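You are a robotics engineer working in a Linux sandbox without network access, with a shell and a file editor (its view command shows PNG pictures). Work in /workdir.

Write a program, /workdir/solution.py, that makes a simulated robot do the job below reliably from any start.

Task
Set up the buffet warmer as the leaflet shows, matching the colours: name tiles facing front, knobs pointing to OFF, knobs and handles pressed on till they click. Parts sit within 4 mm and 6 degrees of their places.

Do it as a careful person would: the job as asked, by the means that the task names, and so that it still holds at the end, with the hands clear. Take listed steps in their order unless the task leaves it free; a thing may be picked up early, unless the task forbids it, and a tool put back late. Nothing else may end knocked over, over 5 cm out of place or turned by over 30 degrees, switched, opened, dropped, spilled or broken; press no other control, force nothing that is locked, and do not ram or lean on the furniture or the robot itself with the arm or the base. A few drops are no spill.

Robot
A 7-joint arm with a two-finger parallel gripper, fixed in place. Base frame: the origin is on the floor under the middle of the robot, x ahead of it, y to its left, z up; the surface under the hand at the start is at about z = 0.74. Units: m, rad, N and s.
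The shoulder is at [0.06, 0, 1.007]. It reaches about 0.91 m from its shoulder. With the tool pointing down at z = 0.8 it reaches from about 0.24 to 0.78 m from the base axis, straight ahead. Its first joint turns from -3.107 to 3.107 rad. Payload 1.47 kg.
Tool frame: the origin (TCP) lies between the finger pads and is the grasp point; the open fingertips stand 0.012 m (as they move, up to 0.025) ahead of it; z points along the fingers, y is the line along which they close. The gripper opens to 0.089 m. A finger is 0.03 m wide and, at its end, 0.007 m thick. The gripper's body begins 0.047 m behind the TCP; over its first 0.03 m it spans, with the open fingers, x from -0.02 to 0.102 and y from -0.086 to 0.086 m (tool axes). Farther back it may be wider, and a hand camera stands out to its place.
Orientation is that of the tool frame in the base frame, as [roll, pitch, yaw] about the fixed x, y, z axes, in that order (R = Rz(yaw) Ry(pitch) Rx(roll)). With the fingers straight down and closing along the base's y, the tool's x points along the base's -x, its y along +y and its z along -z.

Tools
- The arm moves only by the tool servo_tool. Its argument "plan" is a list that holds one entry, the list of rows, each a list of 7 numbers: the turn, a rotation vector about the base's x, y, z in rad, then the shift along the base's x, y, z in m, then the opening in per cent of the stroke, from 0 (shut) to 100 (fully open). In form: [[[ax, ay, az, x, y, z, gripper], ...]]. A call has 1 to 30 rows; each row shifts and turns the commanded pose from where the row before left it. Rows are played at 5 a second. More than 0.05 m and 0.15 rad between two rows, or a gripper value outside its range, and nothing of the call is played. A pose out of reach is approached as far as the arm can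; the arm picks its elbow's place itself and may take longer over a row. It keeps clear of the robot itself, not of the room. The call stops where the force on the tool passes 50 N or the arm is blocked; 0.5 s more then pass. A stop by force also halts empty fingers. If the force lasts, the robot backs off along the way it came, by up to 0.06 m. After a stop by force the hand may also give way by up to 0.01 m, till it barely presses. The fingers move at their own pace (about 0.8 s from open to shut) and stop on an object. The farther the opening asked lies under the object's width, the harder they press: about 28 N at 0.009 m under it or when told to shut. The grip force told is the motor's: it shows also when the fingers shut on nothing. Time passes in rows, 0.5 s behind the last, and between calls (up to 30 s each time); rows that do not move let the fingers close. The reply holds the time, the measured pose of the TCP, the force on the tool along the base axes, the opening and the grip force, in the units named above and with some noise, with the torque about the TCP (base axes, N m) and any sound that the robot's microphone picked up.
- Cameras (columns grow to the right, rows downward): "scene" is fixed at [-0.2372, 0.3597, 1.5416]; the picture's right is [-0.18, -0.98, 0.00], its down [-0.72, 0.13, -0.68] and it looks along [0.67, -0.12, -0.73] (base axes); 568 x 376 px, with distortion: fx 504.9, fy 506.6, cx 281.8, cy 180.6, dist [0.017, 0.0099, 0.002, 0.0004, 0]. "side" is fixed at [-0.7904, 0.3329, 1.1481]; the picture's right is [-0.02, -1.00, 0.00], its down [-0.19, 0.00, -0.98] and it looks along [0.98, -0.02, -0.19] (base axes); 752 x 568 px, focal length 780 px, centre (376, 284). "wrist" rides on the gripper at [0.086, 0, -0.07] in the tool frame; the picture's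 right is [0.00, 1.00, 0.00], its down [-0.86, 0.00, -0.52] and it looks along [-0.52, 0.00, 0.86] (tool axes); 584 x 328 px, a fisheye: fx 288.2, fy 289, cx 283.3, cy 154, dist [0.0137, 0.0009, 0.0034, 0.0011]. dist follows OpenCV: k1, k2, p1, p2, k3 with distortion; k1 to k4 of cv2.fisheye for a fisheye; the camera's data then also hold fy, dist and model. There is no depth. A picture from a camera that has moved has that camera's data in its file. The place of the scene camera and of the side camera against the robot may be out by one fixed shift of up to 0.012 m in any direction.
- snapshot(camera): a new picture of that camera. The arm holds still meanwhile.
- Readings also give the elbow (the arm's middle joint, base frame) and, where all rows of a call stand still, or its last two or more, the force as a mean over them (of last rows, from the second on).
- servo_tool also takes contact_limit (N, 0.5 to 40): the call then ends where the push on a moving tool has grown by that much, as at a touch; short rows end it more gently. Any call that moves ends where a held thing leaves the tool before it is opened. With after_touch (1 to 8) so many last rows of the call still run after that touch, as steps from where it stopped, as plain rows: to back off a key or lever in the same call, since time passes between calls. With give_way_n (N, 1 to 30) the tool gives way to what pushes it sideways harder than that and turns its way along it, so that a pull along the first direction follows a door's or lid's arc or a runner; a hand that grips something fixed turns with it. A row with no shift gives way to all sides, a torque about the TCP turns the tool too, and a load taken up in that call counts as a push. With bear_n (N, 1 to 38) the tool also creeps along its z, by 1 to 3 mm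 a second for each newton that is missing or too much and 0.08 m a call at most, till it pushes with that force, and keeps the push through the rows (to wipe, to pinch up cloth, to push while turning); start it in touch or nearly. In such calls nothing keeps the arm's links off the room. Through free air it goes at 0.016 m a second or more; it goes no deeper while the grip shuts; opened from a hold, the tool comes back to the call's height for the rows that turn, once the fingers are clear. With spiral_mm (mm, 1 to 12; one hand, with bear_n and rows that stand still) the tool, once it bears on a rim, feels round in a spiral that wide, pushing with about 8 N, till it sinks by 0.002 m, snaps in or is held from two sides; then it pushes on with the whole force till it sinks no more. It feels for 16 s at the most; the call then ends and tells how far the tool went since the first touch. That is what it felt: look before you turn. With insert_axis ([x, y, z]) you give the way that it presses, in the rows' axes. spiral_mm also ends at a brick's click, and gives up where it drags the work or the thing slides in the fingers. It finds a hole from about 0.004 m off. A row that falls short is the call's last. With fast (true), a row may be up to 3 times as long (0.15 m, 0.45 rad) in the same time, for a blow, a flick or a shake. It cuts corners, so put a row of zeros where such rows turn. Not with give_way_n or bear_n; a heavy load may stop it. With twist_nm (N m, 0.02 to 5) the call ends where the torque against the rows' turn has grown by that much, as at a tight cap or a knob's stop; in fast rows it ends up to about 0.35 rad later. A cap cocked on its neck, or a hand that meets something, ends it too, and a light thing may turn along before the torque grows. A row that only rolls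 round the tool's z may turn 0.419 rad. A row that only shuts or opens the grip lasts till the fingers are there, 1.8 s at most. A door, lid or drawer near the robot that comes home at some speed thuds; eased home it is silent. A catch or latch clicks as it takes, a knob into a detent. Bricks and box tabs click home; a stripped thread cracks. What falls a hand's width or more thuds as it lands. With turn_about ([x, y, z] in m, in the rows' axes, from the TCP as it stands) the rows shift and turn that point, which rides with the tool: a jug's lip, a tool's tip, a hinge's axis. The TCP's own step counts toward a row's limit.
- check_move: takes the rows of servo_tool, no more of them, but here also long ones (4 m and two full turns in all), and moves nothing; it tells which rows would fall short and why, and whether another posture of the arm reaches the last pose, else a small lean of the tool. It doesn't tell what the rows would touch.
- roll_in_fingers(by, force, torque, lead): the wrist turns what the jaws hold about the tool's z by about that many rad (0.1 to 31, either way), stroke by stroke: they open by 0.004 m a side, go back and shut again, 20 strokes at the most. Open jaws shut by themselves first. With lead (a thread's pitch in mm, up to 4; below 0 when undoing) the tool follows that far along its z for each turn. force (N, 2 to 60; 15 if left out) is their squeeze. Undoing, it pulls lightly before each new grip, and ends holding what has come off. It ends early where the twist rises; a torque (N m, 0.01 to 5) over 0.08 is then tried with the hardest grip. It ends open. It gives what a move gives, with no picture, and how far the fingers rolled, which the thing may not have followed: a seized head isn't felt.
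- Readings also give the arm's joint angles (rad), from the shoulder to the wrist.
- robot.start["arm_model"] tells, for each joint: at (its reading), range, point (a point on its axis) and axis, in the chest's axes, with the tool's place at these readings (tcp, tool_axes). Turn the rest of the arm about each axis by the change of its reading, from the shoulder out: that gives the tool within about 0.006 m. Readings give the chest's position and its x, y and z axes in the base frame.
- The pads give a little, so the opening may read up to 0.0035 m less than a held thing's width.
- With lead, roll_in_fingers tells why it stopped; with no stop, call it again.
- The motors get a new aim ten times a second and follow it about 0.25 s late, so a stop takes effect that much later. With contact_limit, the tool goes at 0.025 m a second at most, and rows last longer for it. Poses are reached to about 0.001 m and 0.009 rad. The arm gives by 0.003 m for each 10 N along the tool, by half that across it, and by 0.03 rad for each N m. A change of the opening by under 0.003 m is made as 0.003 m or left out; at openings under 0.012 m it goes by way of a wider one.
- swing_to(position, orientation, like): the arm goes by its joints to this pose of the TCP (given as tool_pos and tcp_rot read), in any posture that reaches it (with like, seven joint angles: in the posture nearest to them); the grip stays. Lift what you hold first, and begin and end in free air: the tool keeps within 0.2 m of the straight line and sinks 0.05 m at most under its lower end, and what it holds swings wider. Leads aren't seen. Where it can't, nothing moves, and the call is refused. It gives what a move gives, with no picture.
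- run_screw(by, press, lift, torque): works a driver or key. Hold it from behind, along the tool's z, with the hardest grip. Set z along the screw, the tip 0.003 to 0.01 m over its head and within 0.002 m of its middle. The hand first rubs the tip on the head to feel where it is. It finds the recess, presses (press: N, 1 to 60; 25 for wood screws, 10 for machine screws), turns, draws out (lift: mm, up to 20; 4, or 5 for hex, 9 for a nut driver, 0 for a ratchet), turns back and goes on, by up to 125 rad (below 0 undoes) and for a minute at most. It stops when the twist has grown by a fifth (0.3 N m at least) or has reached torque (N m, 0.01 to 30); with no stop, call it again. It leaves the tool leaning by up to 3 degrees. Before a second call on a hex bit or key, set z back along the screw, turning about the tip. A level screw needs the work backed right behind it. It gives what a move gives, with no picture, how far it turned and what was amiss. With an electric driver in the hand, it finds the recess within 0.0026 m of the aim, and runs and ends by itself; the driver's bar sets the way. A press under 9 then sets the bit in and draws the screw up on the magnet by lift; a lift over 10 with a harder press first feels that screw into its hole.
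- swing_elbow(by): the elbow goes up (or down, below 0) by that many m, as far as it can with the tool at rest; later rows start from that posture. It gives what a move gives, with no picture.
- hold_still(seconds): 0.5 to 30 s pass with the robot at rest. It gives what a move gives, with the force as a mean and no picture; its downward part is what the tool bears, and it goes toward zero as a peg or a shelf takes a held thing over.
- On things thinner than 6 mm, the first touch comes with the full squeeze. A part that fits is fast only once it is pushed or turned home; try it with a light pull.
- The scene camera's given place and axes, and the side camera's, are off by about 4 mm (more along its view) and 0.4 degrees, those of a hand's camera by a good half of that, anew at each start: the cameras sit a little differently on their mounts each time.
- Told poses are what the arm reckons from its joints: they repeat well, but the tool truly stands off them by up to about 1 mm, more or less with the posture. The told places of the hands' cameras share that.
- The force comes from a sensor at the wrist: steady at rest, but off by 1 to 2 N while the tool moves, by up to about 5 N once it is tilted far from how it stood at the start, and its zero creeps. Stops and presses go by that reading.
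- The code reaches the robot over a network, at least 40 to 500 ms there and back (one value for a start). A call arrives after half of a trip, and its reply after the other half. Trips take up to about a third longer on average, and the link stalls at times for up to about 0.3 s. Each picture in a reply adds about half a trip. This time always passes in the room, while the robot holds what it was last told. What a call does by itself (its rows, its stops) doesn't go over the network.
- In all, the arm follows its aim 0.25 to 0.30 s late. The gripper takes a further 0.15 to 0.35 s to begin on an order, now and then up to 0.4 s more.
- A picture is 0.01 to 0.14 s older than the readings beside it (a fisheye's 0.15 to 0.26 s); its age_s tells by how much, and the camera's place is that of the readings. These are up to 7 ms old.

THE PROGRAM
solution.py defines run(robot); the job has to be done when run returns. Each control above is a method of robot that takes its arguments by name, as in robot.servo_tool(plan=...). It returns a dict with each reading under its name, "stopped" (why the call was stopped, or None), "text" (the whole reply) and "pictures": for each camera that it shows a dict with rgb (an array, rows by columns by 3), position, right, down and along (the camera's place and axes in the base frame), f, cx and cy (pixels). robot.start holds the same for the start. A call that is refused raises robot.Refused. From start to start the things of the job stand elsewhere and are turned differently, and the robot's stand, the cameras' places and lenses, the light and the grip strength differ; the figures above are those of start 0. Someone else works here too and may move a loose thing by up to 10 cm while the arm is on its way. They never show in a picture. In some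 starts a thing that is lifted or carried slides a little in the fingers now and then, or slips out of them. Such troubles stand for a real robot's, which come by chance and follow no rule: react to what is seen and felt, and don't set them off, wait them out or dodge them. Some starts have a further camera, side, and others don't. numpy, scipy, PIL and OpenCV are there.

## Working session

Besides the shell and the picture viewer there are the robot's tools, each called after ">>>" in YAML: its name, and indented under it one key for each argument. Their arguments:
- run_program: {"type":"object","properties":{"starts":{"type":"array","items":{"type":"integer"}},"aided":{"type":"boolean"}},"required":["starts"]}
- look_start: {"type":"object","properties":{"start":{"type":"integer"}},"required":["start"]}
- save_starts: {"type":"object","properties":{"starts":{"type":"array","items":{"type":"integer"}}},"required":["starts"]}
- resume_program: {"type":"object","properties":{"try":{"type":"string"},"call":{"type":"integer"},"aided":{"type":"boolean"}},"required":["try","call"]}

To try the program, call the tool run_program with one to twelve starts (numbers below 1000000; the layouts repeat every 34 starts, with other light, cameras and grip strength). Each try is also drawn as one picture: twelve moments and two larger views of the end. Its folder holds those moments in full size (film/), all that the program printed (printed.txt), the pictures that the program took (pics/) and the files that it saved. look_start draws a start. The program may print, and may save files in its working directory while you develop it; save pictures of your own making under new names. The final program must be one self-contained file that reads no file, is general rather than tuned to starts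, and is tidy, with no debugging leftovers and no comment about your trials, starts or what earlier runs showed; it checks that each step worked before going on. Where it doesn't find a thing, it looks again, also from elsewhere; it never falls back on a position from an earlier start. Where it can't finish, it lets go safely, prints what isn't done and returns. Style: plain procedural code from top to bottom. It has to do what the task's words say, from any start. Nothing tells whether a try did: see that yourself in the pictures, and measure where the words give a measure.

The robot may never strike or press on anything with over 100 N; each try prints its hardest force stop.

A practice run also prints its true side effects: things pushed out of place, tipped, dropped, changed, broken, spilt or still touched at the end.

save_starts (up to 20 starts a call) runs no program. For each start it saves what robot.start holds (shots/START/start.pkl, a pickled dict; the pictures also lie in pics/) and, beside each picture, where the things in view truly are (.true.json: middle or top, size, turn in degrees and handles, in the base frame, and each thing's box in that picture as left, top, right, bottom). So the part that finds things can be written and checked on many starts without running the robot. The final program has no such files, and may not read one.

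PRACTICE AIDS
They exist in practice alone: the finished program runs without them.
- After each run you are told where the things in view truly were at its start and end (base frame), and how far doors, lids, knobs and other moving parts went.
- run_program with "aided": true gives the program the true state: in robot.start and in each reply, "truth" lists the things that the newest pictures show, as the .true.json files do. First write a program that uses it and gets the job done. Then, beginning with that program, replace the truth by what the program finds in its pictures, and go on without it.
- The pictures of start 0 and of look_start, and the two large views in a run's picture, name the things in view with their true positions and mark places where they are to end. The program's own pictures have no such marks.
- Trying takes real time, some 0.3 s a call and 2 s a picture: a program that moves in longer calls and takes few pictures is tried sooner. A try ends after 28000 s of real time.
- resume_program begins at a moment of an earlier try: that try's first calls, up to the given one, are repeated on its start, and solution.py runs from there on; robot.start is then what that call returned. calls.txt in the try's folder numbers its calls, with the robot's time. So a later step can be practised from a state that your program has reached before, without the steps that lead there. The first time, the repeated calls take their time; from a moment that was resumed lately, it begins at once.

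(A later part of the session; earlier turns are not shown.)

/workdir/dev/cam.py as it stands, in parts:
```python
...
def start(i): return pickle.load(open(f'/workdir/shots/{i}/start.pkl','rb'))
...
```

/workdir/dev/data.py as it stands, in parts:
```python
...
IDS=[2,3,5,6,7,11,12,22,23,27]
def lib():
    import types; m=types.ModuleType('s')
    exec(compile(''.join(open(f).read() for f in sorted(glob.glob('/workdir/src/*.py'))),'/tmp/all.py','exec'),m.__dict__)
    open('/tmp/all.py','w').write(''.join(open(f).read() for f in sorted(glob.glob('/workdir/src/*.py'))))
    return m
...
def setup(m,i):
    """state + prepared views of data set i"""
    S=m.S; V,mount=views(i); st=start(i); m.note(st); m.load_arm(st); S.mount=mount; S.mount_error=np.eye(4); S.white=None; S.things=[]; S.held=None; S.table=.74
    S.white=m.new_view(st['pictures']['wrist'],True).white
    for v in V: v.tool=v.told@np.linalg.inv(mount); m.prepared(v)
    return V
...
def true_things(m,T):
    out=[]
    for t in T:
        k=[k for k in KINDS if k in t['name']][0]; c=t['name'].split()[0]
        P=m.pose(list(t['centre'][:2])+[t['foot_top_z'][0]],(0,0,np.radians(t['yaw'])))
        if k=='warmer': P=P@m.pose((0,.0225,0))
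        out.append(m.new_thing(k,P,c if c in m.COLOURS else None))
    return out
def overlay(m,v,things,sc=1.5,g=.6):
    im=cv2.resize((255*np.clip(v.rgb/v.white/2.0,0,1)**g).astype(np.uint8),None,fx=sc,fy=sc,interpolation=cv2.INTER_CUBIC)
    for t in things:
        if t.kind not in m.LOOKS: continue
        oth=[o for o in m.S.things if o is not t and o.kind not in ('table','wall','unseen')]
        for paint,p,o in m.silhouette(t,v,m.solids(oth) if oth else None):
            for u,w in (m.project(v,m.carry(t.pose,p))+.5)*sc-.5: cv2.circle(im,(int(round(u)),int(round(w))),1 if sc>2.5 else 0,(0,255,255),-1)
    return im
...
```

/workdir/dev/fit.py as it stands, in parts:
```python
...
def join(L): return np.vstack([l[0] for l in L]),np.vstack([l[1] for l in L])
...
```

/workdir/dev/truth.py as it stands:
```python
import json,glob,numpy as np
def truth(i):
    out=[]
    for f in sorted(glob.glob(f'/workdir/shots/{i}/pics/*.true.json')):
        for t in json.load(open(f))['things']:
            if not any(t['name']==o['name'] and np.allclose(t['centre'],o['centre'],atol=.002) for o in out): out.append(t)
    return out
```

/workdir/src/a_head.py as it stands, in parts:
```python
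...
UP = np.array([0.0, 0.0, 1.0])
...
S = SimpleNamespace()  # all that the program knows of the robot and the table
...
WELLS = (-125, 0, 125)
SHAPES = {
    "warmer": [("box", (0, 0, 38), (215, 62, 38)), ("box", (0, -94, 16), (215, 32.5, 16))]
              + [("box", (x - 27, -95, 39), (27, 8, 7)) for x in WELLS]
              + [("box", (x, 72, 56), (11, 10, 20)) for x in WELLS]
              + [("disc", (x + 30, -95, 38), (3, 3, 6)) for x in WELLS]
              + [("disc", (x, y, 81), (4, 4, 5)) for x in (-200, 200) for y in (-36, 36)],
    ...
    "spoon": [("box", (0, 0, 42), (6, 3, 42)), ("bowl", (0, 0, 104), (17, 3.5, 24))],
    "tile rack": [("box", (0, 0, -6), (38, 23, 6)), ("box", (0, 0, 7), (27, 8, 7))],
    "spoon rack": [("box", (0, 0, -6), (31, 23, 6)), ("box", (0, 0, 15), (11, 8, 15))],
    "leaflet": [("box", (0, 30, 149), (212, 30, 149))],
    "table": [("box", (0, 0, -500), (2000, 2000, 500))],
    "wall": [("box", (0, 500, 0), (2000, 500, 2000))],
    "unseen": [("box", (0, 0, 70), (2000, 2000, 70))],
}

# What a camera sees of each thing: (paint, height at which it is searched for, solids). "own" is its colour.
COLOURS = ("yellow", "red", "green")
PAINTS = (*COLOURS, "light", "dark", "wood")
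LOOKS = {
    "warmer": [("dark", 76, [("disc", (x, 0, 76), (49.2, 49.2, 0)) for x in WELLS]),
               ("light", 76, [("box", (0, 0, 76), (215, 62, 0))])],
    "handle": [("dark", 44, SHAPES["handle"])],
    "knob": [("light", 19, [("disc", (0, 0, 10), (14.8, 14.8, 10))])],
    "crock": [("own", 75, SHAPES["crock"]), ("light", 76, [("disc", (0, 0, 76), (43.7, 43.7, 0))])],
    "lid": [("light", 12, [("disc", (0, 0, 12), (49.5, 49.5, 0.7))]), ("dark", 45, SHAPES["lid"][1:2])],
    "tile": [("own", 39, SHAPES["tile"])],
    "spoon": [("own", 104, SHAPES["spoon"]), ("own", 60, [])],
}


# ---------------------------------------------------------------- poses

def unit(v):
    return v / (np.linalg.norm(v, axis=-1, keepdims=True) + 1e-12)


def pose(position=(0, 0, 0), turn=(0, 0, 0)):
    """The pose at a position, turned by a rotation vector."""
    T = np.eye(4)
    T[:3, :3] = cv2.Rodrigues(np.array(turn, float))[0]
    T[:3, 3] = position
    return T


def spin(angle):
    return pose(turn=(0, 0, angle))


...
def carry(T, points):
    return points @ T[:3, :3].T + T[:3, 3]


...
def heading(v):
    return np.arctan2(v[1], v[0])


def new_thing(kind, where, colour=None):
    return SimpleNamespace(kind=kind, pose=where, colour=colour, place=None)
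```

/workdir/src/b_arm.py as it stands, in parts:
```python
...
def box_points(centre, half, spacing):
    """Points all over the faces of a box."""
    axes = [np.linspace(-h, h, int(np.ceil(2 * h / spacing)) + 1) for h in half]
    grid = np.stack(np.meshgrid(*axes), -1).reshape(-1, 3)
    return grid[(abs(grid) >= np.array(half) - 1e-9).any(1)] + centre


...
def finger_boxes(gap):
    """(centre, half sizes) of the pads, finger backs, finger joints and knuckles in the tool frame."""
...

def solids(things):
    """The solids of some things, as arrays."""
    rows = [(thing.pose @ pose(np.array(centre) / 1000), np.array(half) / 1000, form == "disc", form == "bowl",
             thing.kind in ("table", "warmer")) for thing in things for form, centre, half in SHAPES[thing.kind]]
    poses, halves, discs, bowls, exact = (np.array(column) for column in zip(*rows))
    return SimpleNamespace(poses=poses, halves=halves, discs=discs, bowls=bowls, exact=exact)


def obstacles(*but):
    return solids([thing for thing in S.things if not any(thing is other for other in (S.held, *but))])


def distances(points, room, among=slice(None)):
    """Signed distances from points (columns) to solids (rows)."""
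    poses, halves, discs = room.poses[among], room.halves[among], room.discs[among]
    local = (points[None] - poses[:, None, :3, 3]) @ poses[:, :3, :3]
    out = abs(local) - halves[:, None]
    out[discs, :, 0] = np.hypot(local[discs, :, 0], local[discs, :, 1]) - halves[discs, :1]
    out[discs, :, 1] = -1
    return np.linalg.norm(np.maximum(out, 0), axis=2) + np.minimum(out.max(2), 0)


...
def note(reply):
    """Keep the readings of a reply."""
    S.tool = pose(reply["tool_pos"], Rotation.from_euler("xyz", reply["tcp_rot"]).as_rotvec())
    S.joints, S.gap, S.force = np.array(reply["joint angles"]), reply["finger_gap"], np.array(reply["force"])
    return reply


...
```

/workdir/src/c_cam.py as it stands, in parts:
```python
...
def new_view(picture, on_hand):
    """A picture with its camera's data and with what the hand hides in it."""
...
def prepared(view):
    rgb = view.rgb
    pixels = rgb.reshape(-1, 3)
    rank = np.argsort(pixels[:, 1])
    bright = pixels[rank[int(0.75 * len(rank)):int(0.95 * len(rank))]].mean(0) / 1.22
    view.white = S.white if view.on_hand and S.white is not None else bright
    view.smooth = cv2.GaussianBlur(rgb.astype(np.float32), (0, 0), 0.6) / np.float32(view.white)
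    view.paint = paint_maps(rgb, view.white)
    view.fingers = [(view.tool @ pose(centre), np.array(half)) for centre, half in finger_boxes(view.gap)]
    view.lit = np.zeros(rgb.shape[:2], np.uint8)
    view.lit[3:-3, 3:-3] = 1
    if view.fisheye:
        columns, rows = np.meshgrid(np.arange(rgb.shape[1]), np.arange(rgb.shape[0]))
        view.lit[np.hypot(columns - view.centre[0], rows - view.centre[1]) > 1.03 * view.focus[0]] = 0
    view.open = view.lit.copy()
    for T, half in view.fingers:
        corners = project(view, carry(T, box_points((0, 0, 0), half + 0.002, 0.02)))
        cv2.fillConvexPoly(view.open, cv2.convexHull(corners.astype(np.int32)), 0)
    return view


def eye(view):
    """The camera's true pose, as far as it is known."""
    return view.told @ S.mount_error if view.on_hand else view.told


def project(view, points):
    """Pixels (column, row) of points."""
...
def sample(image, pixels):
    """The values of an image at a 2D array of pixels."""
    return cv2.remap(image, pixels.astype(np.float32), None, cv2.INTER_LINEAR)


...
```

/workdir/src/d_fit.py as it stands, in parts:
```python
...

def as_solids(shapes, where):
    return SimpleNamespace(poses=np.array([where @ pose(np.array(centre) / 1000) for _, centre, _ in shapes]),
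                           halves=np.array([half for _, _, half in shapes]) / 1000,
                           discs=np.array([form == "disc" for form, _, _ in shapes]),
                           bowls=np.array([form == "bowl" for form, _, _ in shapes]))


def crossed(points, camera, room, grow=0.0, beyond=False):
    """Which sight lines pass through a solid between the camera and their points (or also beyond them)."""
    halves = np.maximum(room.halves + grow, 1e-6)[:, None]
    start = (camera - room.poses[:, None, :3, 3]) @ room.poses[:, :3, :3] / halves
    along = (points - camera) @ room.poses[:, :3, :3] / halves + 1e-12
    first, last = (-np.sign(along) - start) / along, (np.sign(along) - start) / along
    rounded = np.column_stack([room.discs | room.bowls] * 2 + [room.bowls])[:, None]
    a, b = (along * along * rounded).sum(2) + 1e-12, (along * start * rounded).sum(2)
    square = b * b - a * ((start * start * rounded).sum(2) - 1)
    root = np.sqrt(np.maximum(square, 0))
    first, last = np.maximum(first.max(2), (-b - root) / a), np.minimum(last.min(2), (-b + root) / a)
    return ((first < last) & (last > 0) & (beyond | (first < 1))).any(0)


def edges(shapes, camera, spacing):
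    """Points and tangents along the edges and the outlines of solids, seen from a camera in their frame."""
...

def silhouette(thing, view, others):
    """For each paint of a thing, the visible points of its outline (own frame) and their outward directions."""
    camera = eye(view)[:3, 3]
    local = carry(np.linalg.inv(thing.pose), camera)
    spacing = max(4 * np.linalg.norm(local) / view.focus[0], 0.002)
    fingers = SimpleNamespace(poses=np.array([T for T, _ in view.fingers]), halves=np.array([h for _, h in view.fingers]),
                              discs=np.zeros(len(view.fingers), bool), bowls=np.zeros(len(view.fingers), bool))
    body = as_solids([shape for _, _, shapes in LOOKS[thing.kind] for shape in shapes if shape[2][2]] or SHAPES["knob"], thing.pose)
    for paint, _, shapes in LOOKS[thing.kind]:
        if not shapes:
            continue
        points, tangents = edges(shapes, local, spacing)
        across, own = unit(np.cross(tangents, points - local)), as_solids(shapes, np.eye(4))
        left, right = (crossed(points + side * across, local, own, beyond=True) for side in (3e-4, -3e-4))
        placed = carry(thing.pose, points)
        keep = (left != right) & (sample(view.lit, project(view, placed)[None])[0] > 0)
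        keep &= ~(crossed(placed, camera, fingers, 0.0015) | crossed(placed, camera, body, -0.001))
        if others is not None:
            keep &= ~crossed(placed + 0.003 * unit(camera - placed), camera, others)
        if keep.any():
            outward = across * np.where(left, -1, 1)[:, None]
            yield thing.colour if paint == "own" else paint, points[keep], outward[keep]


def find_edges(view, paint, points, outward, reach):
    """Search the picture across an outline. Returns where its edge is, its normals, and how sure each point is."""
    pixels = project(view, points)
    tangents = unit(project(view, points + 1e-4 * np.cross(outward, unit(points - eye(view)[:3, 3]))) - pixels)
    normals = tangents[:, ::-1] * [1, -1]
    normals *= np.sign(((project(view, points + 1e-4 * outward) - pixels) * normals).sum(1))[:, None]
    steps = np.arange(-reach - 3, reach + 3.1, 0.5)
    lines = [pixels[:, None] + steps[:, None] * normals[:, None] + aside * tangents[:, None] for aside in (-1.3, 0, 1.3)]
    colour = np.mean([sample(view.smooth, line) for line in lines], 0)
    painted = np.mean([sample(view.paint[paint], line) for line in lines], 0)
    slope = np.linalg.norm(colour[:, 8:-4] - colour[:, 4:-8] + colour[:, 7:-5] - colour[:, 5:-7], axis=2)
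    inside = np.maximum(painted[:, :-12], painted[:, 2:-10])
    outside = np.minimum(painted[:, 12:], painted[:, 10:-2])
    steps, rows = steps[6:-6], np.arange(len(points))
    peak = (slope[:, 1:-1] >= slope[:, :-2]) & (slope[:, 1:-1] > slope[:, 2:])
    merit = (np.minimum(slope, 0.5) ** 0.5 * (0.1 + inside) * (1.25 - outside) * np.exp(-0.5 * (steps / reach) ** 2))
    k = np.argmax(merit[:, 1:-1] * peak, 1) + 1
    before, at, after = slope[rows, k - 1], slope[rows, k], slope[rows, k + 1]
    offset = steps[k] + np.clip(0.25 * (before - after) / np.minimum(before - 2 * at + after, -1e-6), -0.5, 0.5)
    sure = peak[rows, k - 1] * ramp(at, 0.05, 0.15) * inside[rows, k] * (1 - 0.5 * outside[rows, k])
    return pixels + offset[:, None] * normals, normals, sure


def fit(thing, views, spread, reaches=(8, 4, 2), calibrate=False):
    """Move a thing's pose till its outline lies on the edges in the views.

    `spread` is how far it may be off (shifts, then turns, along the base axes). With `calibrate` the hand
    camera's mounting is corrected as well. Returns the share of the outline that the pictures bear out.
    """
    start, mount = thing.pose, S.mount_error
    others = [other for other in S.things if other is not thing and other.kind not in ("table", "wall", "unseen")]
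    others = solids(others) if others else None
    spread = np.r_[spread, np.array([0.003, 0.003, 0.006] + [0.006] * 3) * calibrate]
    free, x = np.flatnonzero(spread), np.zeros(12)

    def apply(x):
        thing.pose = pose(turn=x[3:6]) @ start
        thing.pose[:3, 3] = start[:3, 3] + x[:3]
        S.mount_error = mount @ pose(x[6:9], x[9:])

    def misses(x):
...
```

View /workdir/view/a.png

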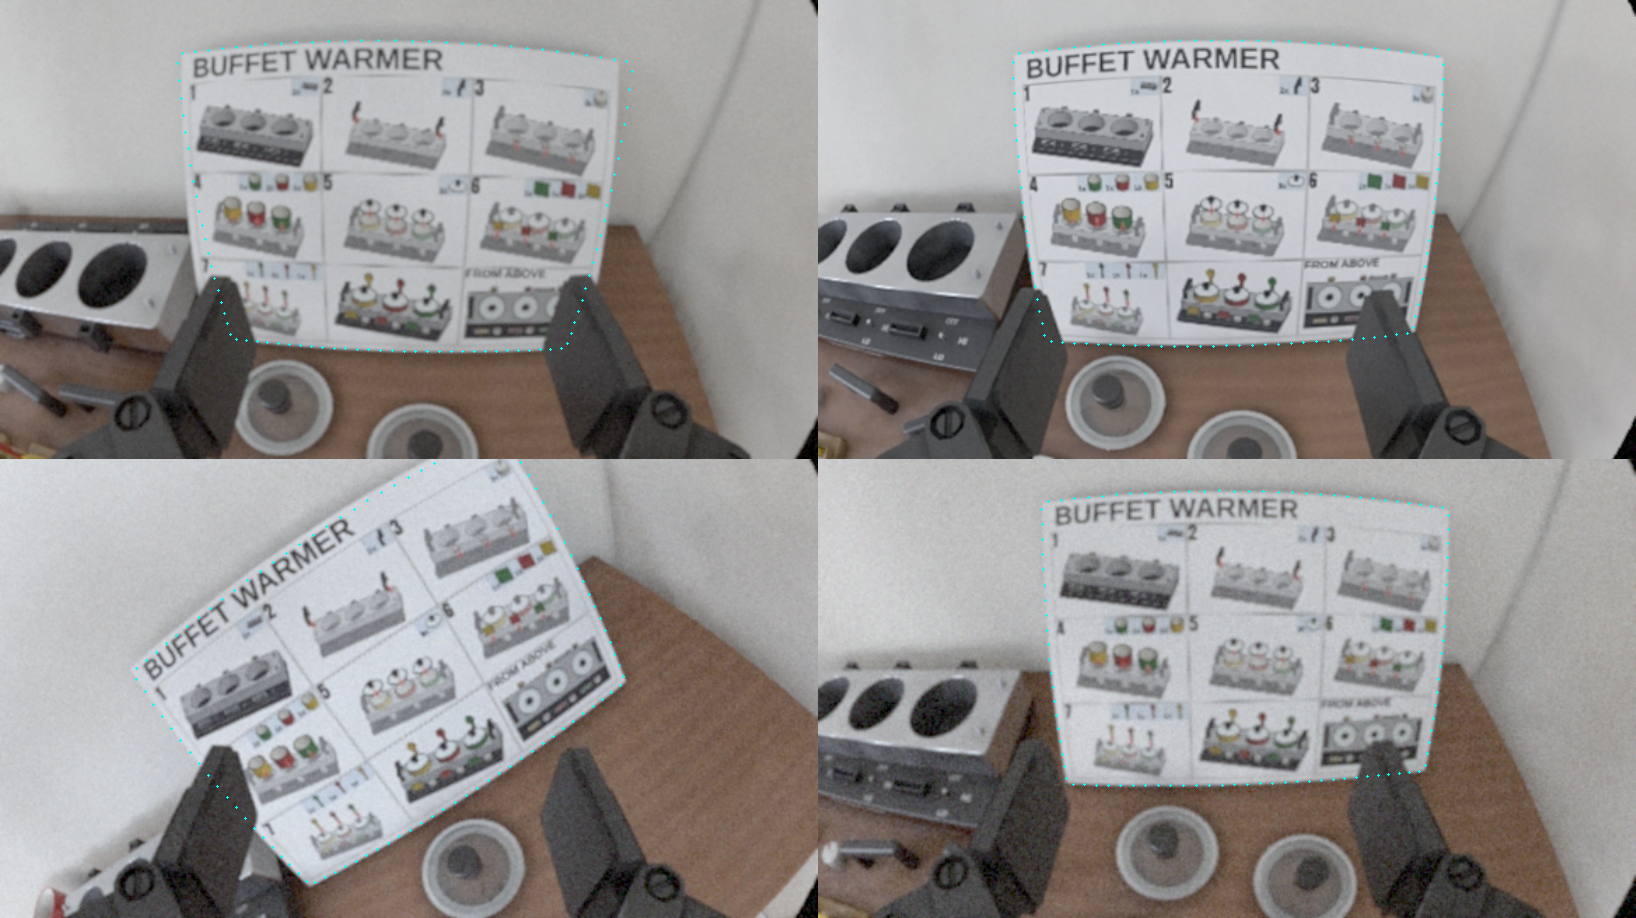

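```bash
cd /workdir && python - <<'E'
s=open('src/a_head.py').read()
a=s.index('    "tile rack"'); b=s.index('# ---------------------------------------------------------------- poses')
s=s[:a]+'''    "tile rack": [("box", (0, 0, -6), (38, 23, 6)), ("box", (0, 0, 7), (27, 8, 7))],
    "spoon rack": [("box", (0, 0, -6), (31, 23, 6)), ("box", (0, 0, 15), (11, 8, 15))],
    "leaflet": [("box", (0, 65, 151), (212, 65, 152))],
    "table": [("box", (0, 0, -500), (2000, 2000, 500)), ("box", (0, 740, 0), (2000, 500, 2000))],  # with the wall
    "unseen": [("box", (0, 0, 70), (2000, 2000, 70))],
}

# What a camera sees of each thing: (paint, heights at which it is searched for, solids). "own" is its colour.
COLOURS = ("yellow", "red", "green")
PAINTS = (*COLOURS, "light", "dark", "wood")
LOOKS = {
    "warmer": [("dark", (76,), [("disc", (x, 0, 76), (49.2, 49.2, 0)) for x in WELLS]),
               ("light", (76,), [("box", (0, 0, 76), (215, 62, 0))])],
    "handle": [("dark", (44,), SHAPES["handle"])],
    "knob": [("light", (19,), [("disc", (0, 0, 10), (14.8, 14.8, 10))])],
    "crock": [("own", (76,), [("disc", (0, 0, 76), (48, 48, 0))]),
              ("light", (76,), [("disc", (0, 0, 76), (43.3, 43.3, 0))])],
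    "lid": [("light", (12,), [("disc", (0, 0, 12), (49.5, 49.5, 0.7))]), ("dark", (45,), SHAPES["lid"][1:2])],
    "tile": [("own", (24, 39), SHAPES["tile"])],
    "spoon": [("own", (60, 104), SHAPES["spoon"])],
    "leaflet": [("light", (6,), [("box", (0, 0, 151), (212, 0.5, 152))])],
    "table": [("wood", (0,), [("box", (0, 0, 0), (619, 235, 0))])],
}


'''+s[b:]
s=s.replace('''def new_thing(kind, where, colour=None):
    return SimpleNamespace(kind=kind, pose=where, colour=colour, place=None)''','''def new_thing(kind, where, colour=None):
    return SimpleNamespace(kind=kind, pose=where, colour=colour, place=None, racked=False)


def shapes_of(thing):
    return SHAPES[thing.kind] + (SHAPES[thing.kind + " rack"] if thing.racked else [])''')
open('src/a_head.py','w').write(s)
s=open('src/b_arm.py').read()
a=s.index('def solids(things)'); b=s.index('def obstacles')
s=s[:a]+'''def solids(bodies):
    """Arrays that describe the solids of some bodies, each given as (pose, shapes)."""
    rows = [(where @ pose(np.array(centre) / 1000), np.array(half) / 1000, form == "disc", form == "bowl")
            for where, shapes in bodies for form, centre, half in shapes]
    poses, halves, discs, bowls = (np.array(column) for column in zip(*rows))
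    return SimpleNamespace(poses=poses, halves=halves, discs=discs, bowls=bowls)


def obstacles(*but):
    things = [thing for thing in S.things if not any(thing is other for other in (S.held, *but))]
    room = solids([(thing.pose, shapes_of(thing)) for thing in things])
    room.exact = np.array([thing.kind in ("table", "warmer") for thing in things for _ in shapes_of(thing)])
    return room


'''+s[s.index('def distances'):]
open('src/b_arm.py','w').write(s)
s=open('src/c_cam.py').read()
s=s.replace('''    view.fingers = [(view.tool @ pose(centre), np.array(half)) for centre, half in finger_boxes(view.gap)]
''','''    view.fingers = solids([(view.tool, [("box", 1000 * np.array(centre), 1000 * np.array(half))
                                        for centre, half in finger_boxes(view.gap)])])
''').replace("for T, half in view.fingers:","for T, half in zip(view.fingers.poses, view.fingers.halves):").replace("half + 0.002, 0.02","half + 0.001, 0.02")
open('src/c_cam.py','w').write(s)
s=open('src/d_fit.py').read()
a=s.index('def as_solids'); b=s.index('def crossed')
s=s[:a]+s[b:]
a=s.index('def silhouette'); b=s.index('def find_edges')
s=s[:a]+'''def silhouette(thing, view, others):
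    """For each paint of a thing, the visible points of its outline (own frame) and their outward directions."""
    camera = eye(view)[:3, 3]
    local = carry(np.linalg.inv(thing.pose), camera)
    body = solids([(thing.pose, shapes_of(thing))])
    for paint, _, shapes in LOOKS[thing.kind]:
        points, tangents = edges(shapes, local, max(4 * np.linalg.norm(local) / view.focus[0], 0.002))
        across, own = unit(np.cross(tangents, points - local)), solids([(np.eye(4), shapes)])
        left, right = (crossed(points + side * across, local, own, beyond=True) for side in (3e-4, -3e-4))
        placed = carry(thing.pose, points)
        keep = (left != right) & (sample(view.lit, project(view, placed)[None])[0] > 0)
        keep &= ~(crossed(placed, camera, view.fingers, 0.001) | crossed(placed, camera, body, -0.001)
                  | crossed(placed + 0.003 * unit(camera - placed), camera, others))
        if keep.any():
            outward = across * np.where(left, -1, 1)[:, None]
            yield thing.colour if paint == "own" else paint, points[keep], outward[keep]


'''+s[b:]
s=s.replace('''    others = [other for other in S.things if other is not thing and other.kind not in ("table", "wall", "unseen")]
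    others = solids(others) if others else None
''','''    others = occluders(thing)
''').replace('''def silhouette(''','''def occluders(thing):
    return solids([(np.eye(4), SHAPES["knob"])] + [(other.pose, shapes_of(other)) for other in S.things
                                                   if other is not thing and other.kind not in ("table", "unseen")])


def silhouette(''')
open('src/d_fit.py','w').write(s)
s=open('dev/data.py').read()
s=s.replace("m.solids(oth) if oth else None","m.occluders(t)").replace("out.append(m.new_thing(k,P,c if c in m.COLOURS else None))","out.append(m.new_thing(k,P,c if c in m.COLOURS else None)); out[-1].racked=k in('tile','spoon') and P[2,3]>.748")
open('dev/data.py','w').write(s)
E
cat > src/e_search.py <<'E'


# ---------------------------------------------------------------- searching

def new_area(centre, half_sizes, views, cell=0.003):
    """A level rectangle about a pose, cut into cells, with the views in which it is searched."""
    x, y = np.meshgrid(*(np.arange(-half, half, cell) for half in half_sizes))
    return SimpleNamespace(pose=centre, cells=np.stack([x, y, 0 * x], -1), cell=cell, views=views, layers={})


def layer(area, height):
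    """For each paint, how far the views agree (-1 to 1) that the area's cells have it at a height."""
    key = round(height, 3)
    if key not in area.layers:
        points = carry(area.pose, area.cells + height * UP)
        count, total = 0.3, dict.fromkeys(PAINTS, 0.0)
        for view in area.views:
            pixels = project(view, points)
            shown = sample(view.open, pixels).astype(np.float32)
            count = count + shown
            for paint in PAINTS:
                total[paint] = total[paint] + shown * (2 * sample(view.paint[paint], pixels) - 1)
        area.layers[key] = {paint: total[paint] / count for paint in PAINTS}
    return area.layers[key]


def candidates(kind, colour, area, rest, turns, count):
    """The likeliest poses of a thing that rests in the area, turned by an angle within `turns`, with their scores.

    A cut through the thing must show its paint just inside its outline, and not just outside.
    """
    radius = np.linalg.norm(carry(rest, look_points(kind))[:, :2], axis=1).max()
    span = np.arange(-int(radius / area.cell) - 4, int(radius / area.cell) + 5) * area.cell
    x, y = np.meshgrid(span, span)
    angles, scores = np.arange(turns[0], turns[1] + 1e-6, 1.5 * area.cell / radius), []
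    for angle in angles:
        parts = []
        for paint, heights, shapes in LOOKS[kind]:
            tall = [(form, centre, (*half[:2], half[2] + 20 * (half[2] < 1))) for form, centre, half in shapes]
            for height in carry(rest, np.outer(heights, UP) / 1000)[:, 2]:
                cut = np.column_stack([x.ravel(), y.ravel(), np.full(x.size, height)])
                depth = distances(cut, solids([(spin(angle) @ rest, tall)])).min(0).reshape(x.shape)
                inside = (depth < 0.4 * area.cell).astype(np.uint8)
                inner = inside - cv2.erode(inside, np.ones((3, 3)))
                outer = cv2.dilate(inside, np.ones((5, 5))) - inside
                kernel = (inner / inner.sum() - outer / outer.sum()) / 2
                parts.append(cv2.filter2D(layer(area, height)[colour if paint == "own" else paint], -1, kernel,
                                          borderType=cv2.BORDER_CONSTANT))
        scores.append(np.mean(parts, 0))
    best, which, found = np.max(scores, 0), np.argmax(scores, 0), []
    for _ in range(count):
        row, column = np.unravel_index(best.argmax(), best.shape)
        found.append((area.pose @ pose(area.cells[row, column], angles[which[row, column]] * UP) @ rest, best[row, column]))
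        best[np.linalg.norm(area.cells - area.cells[row, column], axis=2) < 7 * area.cell] = -1
    return found


def look_points(kind):
    return np.vstack([box_points(centre, half, 1000) for _, _, shapes in LOOKS[kind] for _, centre, half in shapes]) / 1000
E
cat > dev/t13.py <<'E'
from data import *
m=lib(); S=m.S
for i in range(34):
    st=start(i); m.note(st); S.mount_error=np.eye(4); S.white=None; S.things=[]
    vw=m.new_view(st['pictures']['wrist'],True); vs=m.new_view(st['pictures']['scene'],False)
    w=[t for t in true_things(m,truth(i)) if t.kind=='warmer'][0]; out=[]
    t0=time.time()
    for V in ([vw],[vs]):
        A=m.new_area(m.pose((.5,.15,.74)),(.5,.65),V,.007)
        C=m.candidates('warmer',None,A,np.eye(4),(0,np.pi),2)
        for P,sc in C:
            t=m.new_thing('warmer',P); s=m.fit(t,V,[.03,.03,0,0,0,.1],(8,4,2))
            out.append('%.2f/%.2f d%3.0f'%(sc,s,np.linalg.norm(t.pose[:2,3]-w.pose[:2,3])*1e3))
    print(i,st['tool_pos'],' | '.join(out),'%.1f'%(time.time()-t0))
E
python dev/t13.py
```

```text
0 [0.2102, 0.4165, 1.05] 0.35/0.88 d  5 | 0.24/0.77 d128 | 0.25/0.57 d 17 | 0.20/0.52 d125 2.0
1 [0.408, -0.0573, 1.0523] 0.26/0.84 d  2 | 0.21/0.71 d125 | 0.39/0.76 d 24 | 0.27/0.54 d140 2.1
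2 [0.3515, 0.3421, 1.0168] 0.38/0.86 d  3 | 0.27/0.58 d128 | 0.47/0.87 d 17 | 0.32/0.63 d116 2.1
3 [0.3821, 0.1149, 1.0662] 0.30/0.80 d  3 | 0.20/0.50 d128 | 0.52/0.89 d 12 | 0.36/0.66 d136 2.0
4 [0.2321, 0.292, 1.0939] 0.29/0.81 d  5 | 0.21/0.57 d120 | 0.35/0.85 d  6 | 0.23/0.58 d120 1.8
5 [0.4529, 0.0939, 1.0638] 0.24/0.59 d 11 | 0.18/0.56 d120 | 0.45/0.73 d 19 | 0.27/0.52 d134 2.0
6 [0.356, 0.1377, 1.0503] 0.26/0.76 d  3 | 0.18/0.64 d128 | 0.41/0.91 d  6 | 0.28/0.62 d129 1.9
7 [0.4078, 0.2898, 1.0299] 0.35/0.86 d  4 | 0.23/0.68 d120 | 0.46/0.92 d 10 | 0.32/0.64 d116 1.9
8 [0.383, -0.0332, 1.0579] 0.22/0.65 d 10 | 0.17/0.17 d120 | 0.42/0.74 d 15 | 0.28/0.57 d111 2.1
9 [0.4496, -0.0294, 1.01] 0.19/0.78 d  2 | 0.15/0.70 d126 | 0.40/0.84 d  4 | 0.30/0.58 d126 1.9
10 [0.388, 0.0549, 1.0752] 0.31/0.83 d  6 | 0.19/0.49 d128 | 0.43/0.94 d  5 | 0.31/0.62 d130 1.8
11 [0.4074, 0.0476, 1.0716] 0.24/0.71 d  7 | 0.19/0.17 d117 | 0.50/0.83 d 15 | 0.37/0.64 d141 1.8
12 [0.4477, 0.2911, 1.0421] 0.33/0.77 d  4 | 0.20/0.58 d125 | 0.43/0.95 d  4 | 0.28/0.62 d123 1.8
13 [0.4417, -0.0867, 1.0159] 0.17/0.75 d  4 | 0.15/0.68 d128 | 0.44/0.80 d 10 | 0.30/0.58 d119 1.8
14 [0.4484, -0.1212, 1.0224] 0.14/0.66 d 10 | 0.12/0.45 d127 | 0.46/0.94 d  6 | 0.33/0.67 d122 1.8
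15 [0.2105, 0.3504, 1.0722] 0.38/0.82 d  4 | 0.26/0.63 d128 | 0.54/0.82 d 20 | 0.30/0.57 d107 1.8
16 [0.3782, 0.2671, 1.0877] 0.39/0.91 d  2 | 0.25/0.62 d126 | 0.39/0.79 d  4 | 0.26/0.55 d122 1.8
17 [0.4453, -0.0399, 1.009] 0.15/0.65 d  4 | 0.13/0.47 d125 | 0.49/0.94 d 10 | 0.31/0.60 d133 1.9
18 [0.4257, -0.1812, 1.0633] 0.24/0.74 d  6 | 0.18/0.67 d128 | 0.44/0.93 d 21 | 0.31/0.66 d145 1.7
19 [0.4529, -0.0852, 1.0279] 0.19/0.78 d  2 | 0.17/0.65 d122 | 0.45/0.96 d  9 | 0.29/0.63 d131 1.8
20 [0.2391, 0.4173, 1.0261] 0.28/0.90 d  3 | 0.22/0.73 d126 | 0.22/0.51 d  6 | 0.18/0.26 d611 1.7
21 [0.2744, 0.3227, 1.0443] 0.24/0.60 d  8 | 0.18/0.19 d122 | 0.36/0.84 d  4 | 0.21/0.55 d129 1.7
22 [0.3912, 0.0209, 1.0646] 0.22/0.62 d  7 | 0.18/0.19 d123 | 0.41/0.88 d 10 | 0.29/0.62 d115 1.8
23 [0.2848, 0.3928, 1.0785] 0.29/0.76 d  6 | 0.19/0.59 d122 | 0.47/0.83 d 16 | 0.30/0.60 d117 1.9
24 [0.3919, -0.008, 1.0713] 0.25/0.77 d  6 | 0.18/0.64 d120 | 0.41/0.88 d  8 | 0.27/0.59 d121 1.7
25 [0.4106, -0.1282, 1.0996] 0.29/0.81 d  3 | 0.20/0.74 d127 | 0.44/0.93 d  9 | 0.32/0.63 d120 1.8
26 [0.1383, 0.4643, 1.0034] 0.22/0.90 d  2 | 0.18/0.72 d127 | 0.39/0.85 d  4 | 0.25/0.57 d126 1.9
27 [0.4826, -0.1161, 1.083] 0.17/0.74 d 10 | 0.15/0.31 d485 | 0.36/0.91 d  5 | 0.24/0.65 d125 1.7
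28 [0.4233, 0.3254, 1.0218] 0.42/0.93 d  3 | 0.27/0.63 d125 | 0.43/0.81 d  6 | 0.34/0.60 d131 1.7
29 [0.4302, 0.3164, 1.0231] 0.37/0.90 d  3 | 0.22/0.61 d125 | 0.43/0.94 d  8 | 0.28/0.64 d133 1.8
30 [0.4333, 0.1386, 1.0458] 0.22/0.71 d  3 | 0.17/0.15 d114 | 0.36/0.84 d  7 | 0.23/0.57 d118 1.7
31 [0.3918, -0.0014, 1.0973] 0.27/0.74 d  3 | 0.19/0.63 d127 | 0.40/0.86 d 10 | 0.24/0.61 d115 1.8
32 [0.3931, 0.1864, 1.0875] 0.32/0.75 d  6 | 0.21/0.53 d129 | 0.37/0.78 d  8 | 0.23/0.56 d125 1.7
33 [0.3829, 0.2602, 1.0849] 0.38/0.84 d  2 | 0.28/0.57 d127 | 0.44/0.87 d  6 | 0.28/0.58 d120 1.9
```

```bash
cd /workdir && cat > dev/t14.py <<'E'
from data import *
m=lib(); S=m.S
I=np.eye(4); RACK=m.pose((0,0,.012)); LY=m.pose((0,.023,.0095),(np.pi/2,0,0))
for i in [int(a) for a in sys.argv[1:]] or IDS:
    V=setup(m,i); TT=true_things(m,truth(i)); w=[t for t in TT if t.kind=='warmer'][0]; S.things=[w]
    m.fit(w,V,[.01,.01,.003,0,0,.05],(8,4,2,2),True)
    F=w.pose if w.pose[:3,1]@w.pose[:3,3]>0 else w.pose@m.spin(np.pi)
    t0=time.time()
    A=m.new_area(F@m.pose((.2,-.1,0)),(.8,.4),V,.006)
    P,sc=m.candidates('table',None,A,I,(-.2,.2),1)[0]; tb=m.new_thing('table',P); s=m.fit(tb,V,[.02,.02,0,0,0,.03]); print(i,'table %.2f %.2f'%(sc,s),tb.pose[:3,3],np.degrees(m.heading(tb.pose[:,0])).round(2))
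    A=m.new_area(tb.pose@m.pose((0,-.04,0)),(.65,.18),V,.006)
    for P,sc in m.candidates('leaflet',None,A,m.pose(turn=(-.52,0,0)),(-.2,.2),3):
        t=m.new_thing('leaflet',P); s=m.fit(t,V,[.02,.02,0,0,0,.03]); print('   leaflet %.2f %.2f'%(sc,s),(np.linalg.inv(F)@t.pose)[:3,3]*1e3,end='')
    print()
    A=m.new_area(tb.pose,(.63,.25),V,.003)
    for kind,col,rest,turns,n in [('crock',c,I,(0,0),2) for c in m.COLOURS]+[('lid',None,I,(0,0),5),('knob',None,I,(0,0),6),('handle',None,I,(0,3.1),5),('handle',None,LY,(0,6.2),3)]+[(k,c,RACK,(-1.57,1.5),2) for k in('tile','spoon') for c in m.COLOURS]:
        out=[]
        for P,sc in m.candidates(kind,col,A,rest,turns,n):
            t=m.new_thing(kind,P,col); t.racked=rest is RACK; s=m.fit(t,V,[.005,.005,0,0,0,.1*(turns[1]>0)],(4,2,2))
            d=[np.linalg.norm(o.pose[:2,3]-t.pose[:2,3]) for o in TT if o.kind==kind and o.colour==col]
            out.append('%.2f/%.2f '%(sc,s)+('d%3.0f'%(1e3*min(d)) if d else str(((np.linalg.inv(F)@t.pose)[:2,3]*1e3).astype(int))))
        if col and col!='yellow': print(' || ',' | '.join(out),end='\n'*(col=='green'))
        else: print('  ',kind,' | '.join(out),end='\n'*(col is None))
    print('  %.1fs'%(time.time()-t0))
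E
python dev/t14.py 2 3 6 11 27
```

```text
2 table 0.28 0.57 [0.6  0.13 0.74] -45.04
   leaflet 0.42 0.48 [462.72 -32.85   0.  ]   leaflet 0.39 0.48 [420.89 -31.32   0.  ]   leaflet 0.38 0.42 [506.69 -34.47   0.  ]
   crock 0.16/0.32 d  1 | 0.13/0.15 d572 ||  0.13/0.24 d158 | 0.12/0.25 d298 ||  0.25/0.48 d  1 | 0.13/0.24 d143
   lid 0.46/0.80 d  1 | 0.42/0.83 d  1 | 0.41/0.80 d  1 | 0.16/0.17 d574 | 0.15/0.11 d555
   knob 0.61/0.58 d  0 | 0.55/0.57 d  0 | 0.46/0.46 d  0 | 0.27/0.13 d197 | 0.26/0.12 d255 | 0.26/0.10 d603
   handle 0.57/0.44 [ 137 -132] | 0.51/0.49 [  26 -142] | 0.38/0.36 [   8 -138] | 0.36/0.37 [ 158 -131] | 0.35/0.34 [ 117 -133]
   handle 0.27/0.28 [605  19] | 0.26/0.24 [580  20] | 0.23/0.24 [597 -61]
   tile 0.41/0.22 d231 | 0.39/0.30 d252 ||  0.32/0.50 d  1 | 0.30/0.16 d348 ||  0.36/0.58 d  1 | 0.29/0.17 d179
   spoon 0.44/0.47 d  6 | 0.28/0.25 d 16 ||  0.41/0.50 d  2 | 0.24/0.08 d655 ||  0.42/0.44 d  3 | 0.23/0.07 d684
  9.2s
3 table 0.27 0.48 [0.63 0.17 0.74] -44.96
   leaflet 0.53 0.47 [474.49 -61.23   0.  ]   leaflet 0.50 0.31 [521.09 -60.28   0.  ]   leaflet 0.47 0.30 [558.98 -59.5    0.  ]
   crock 0.24/0.34 d  1 | 0.12/0.29 d137 ||  0.18/0.26 d145 | 0.13/0.29 d277 ||  0.27/0.51 d  1 | 0.18/0.26 d136
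   lid 0.52/0.88 d  1 | 0.47/0.86 d  1 | 0.47/0.84 d  1 | 0.17/0.19 d589 | 0.17/0.12 d567
   knob 0.61/0.60 d  1 | 0.34/0.48 d  1 | 0.33/0.51 d  1 | 0.31/0.14 d245 | 0.29/0.17 d191 | 0.28/0.15 d369
   handle 0.43/0.56 [  49 -175] | 0.32/0.19 [465 -50] | 0.31/0.41 [  65 -177] | 0.30/0.32 [  24 -171] | 0.29/0.16 [446 -47]
   handle 0.51/0.61 [ 184 -216] | 0.24/0.25 [629  -1] | 0.23/0.32 [637 -83]
   tile 0.52/0.33 d215 | 0.37/0.69 d  1 ||  0.37/0.42 d  7 | 0.32/0.30 d312 ||  0.38/0.68 d  1 | 0.35/0.30 d163
   spoon 0.39/0.30 d 24 | 0.30/0.73 d  8 ||  0.34/0.56 d  2 | 0.24/0.12 d708 ||  0.41/0.51 d  3 | 0.24/0.03 d293
  9.3s
6 table 0.26 0.48 [0.77 0.09 0.74] -45.09
   leaflet 0.48 0.53 [447.19 -71.67   0.  ]   leaflet 0.46 0.39 [492.64 -72.42   0.  ]   leaflet 0.43 0.40 [531.64 -73.13   0.  ]
   crock 0.17/0.32 d  0 | 0.13/0.30 d162 ||  0.16/0.25 d150 | 0.13/0.30 d312 ||  0.26/0.53 d  1 | 0.16/0.25 d163
   lid 0.47/0.83 d  1 | 0.45/0.84 d  1 | 0.43/0.82 d  1 | 0.17/0.24 d614 | 0.17/0.13 d630
   knob 0.45/0.55 d  0 | 0.39/0.56 d  1 | 0.33/0.21 d235 | 0.31/0.19 d360 | 0.29/0.22 d122 | 0.27/0.24 d 74
   handle 0.47/0.51 [   8 -180] | 0.41/0.34 [  28 -184] | 0.34/0.39 [ -10 -177] | 0.34/0.17 [436 -61] | 0.33/0.22 [565 -73]
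   handle 0.48/0.46 [ 129 -238] | 0.25/0.27 [607 -96] | 0.25/0.22 [475 -12]
   tile 0.41/0.46 d258 | 0.38/0.00 d271 ||  0.39/0.57 d  6 | 0.30/0.25 d342 ||  0.39/0.73 d  5 | 0.35/0.23 d203
   spoon 0.27/0.49 d 13 | 0.20/0.26 d 11 ||  0.42/0.51 d  3 | 0.26/0.07 d701 ||  0.42/0.50 d  1 | 0.24/0.06 d720
  8.7s
11 table 0.23 0.50 [0.67 0.13 0.74] -45.02
   leaflet 0.46 0.47 [464.9  -51.54   0.  ]   leaflet 0.44 0.32 [512.06 -49.78   0.  ]   leaflet 0.41 0.37 [425.62 -53.05   0.  ]
   crock 0.22/0.37 d  2 | 0.14/0.28 d149 ||  0.17/0.29 d205 | 0.15/0.28 d352 ||  0.33/0.49 d  1 | 0.17/0.29 d146
   lid 0.51/0.85 d  1 | 0.49/0.85 d  1 | 0.45/0.85 d  1 | 0.16/0.11 d647 | 0.15/0.18 d142
   knob 0.44/0.57 d  1 | 0.33/0.49 d  0 | 0.32/0.18 d241 | 0.31/0.25 d198 | 0.30/0.37 d  1 | 0.28/0.23 d353
   handle 0.40/0.38 [   9 -237] | 0.33/0.27 [  -9 -239] | 0.31/0.24 [  29 -235] | 0.30/0.17 [599 -40] | 0.29/0.17 [453 -40]
   handle 0.49/0.48 [ 115 -214] | 0.24/0.23 [ 113 -206] | 0.23/0.23 [639  12]
   tile 0.44/0.36 d206 | 0.37/0.38 d219 ||  0.35/0.62 d  6 | 0.34/0.25 d285 ||  0.34/0.62 d  2 | 0.32/0.25 d146
   spoon 0.34/0.34 d 23 | 0.29/0.00 d701 ||  0.39/0.56 d  0 | 0.24/0.07 d717 ||  0.43/0.58 d  3 | 0.25/0.11 d737
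  11.2s
27 table 0.28 0.55 [0.56 0.16 0.74] -45.07
   leaflet 0.50 0.59 [495.76 -39.51   0.  ]   leaflet 0.48 0.38 [540.29 -38.17   0.  ]   leaflet 0.45 0.39 [579.13 -37.02   0.  ]
   crock 0.22/0.36 d  1 | 0.11/0.09 d221 ||  0.16/0.26 d142 | 0.11/0.35 d  1 ||  0.20/0.52 d  1 | 0.16/0.26 d141
   lid 0.47/0.83 d  1 | 0.44/0.81 d  2 | 0.43/0.81 d  0 | 0.15/0.19 d606 | 0.15/0.14 d588
   knob 0.56/0.56 d  1 | 0.50/0.60 d  1 | 0.41/0.52 d  1 | 0.30/0.20 d190 | 0.29/0.30 d225 | 0.27/0.18 d573
   handle 0.52/0.45 [ 227 -169] | 0.50/0.42 [  75 -180] | 0.39/0.36 [ 243 -173] | 0.38/0.23 [ 204 -164] | 0.34/0.28 [  94 -176]
   handle 0.28/0.25 [646  23] | 0.27/0.26 [628  22] | 0.24/0.26 [656 -58]
   tile 0.39/0.35 d192 | 0.33/0.66 d  1 ||  0.41/0.36 d305 | 0.38/0.53 d  2 ||  0.41/0.60 d  0 | 0.33/0.21 d153
   spoon 0.50/0.60 d  0 | 0.38/0.29 d 21 ||  0.34/0.50 d  4 | 0.27/0.09 d400 ||  0.34/0.50 d  3 | 0.25/0.07 d724
  10.9s
```

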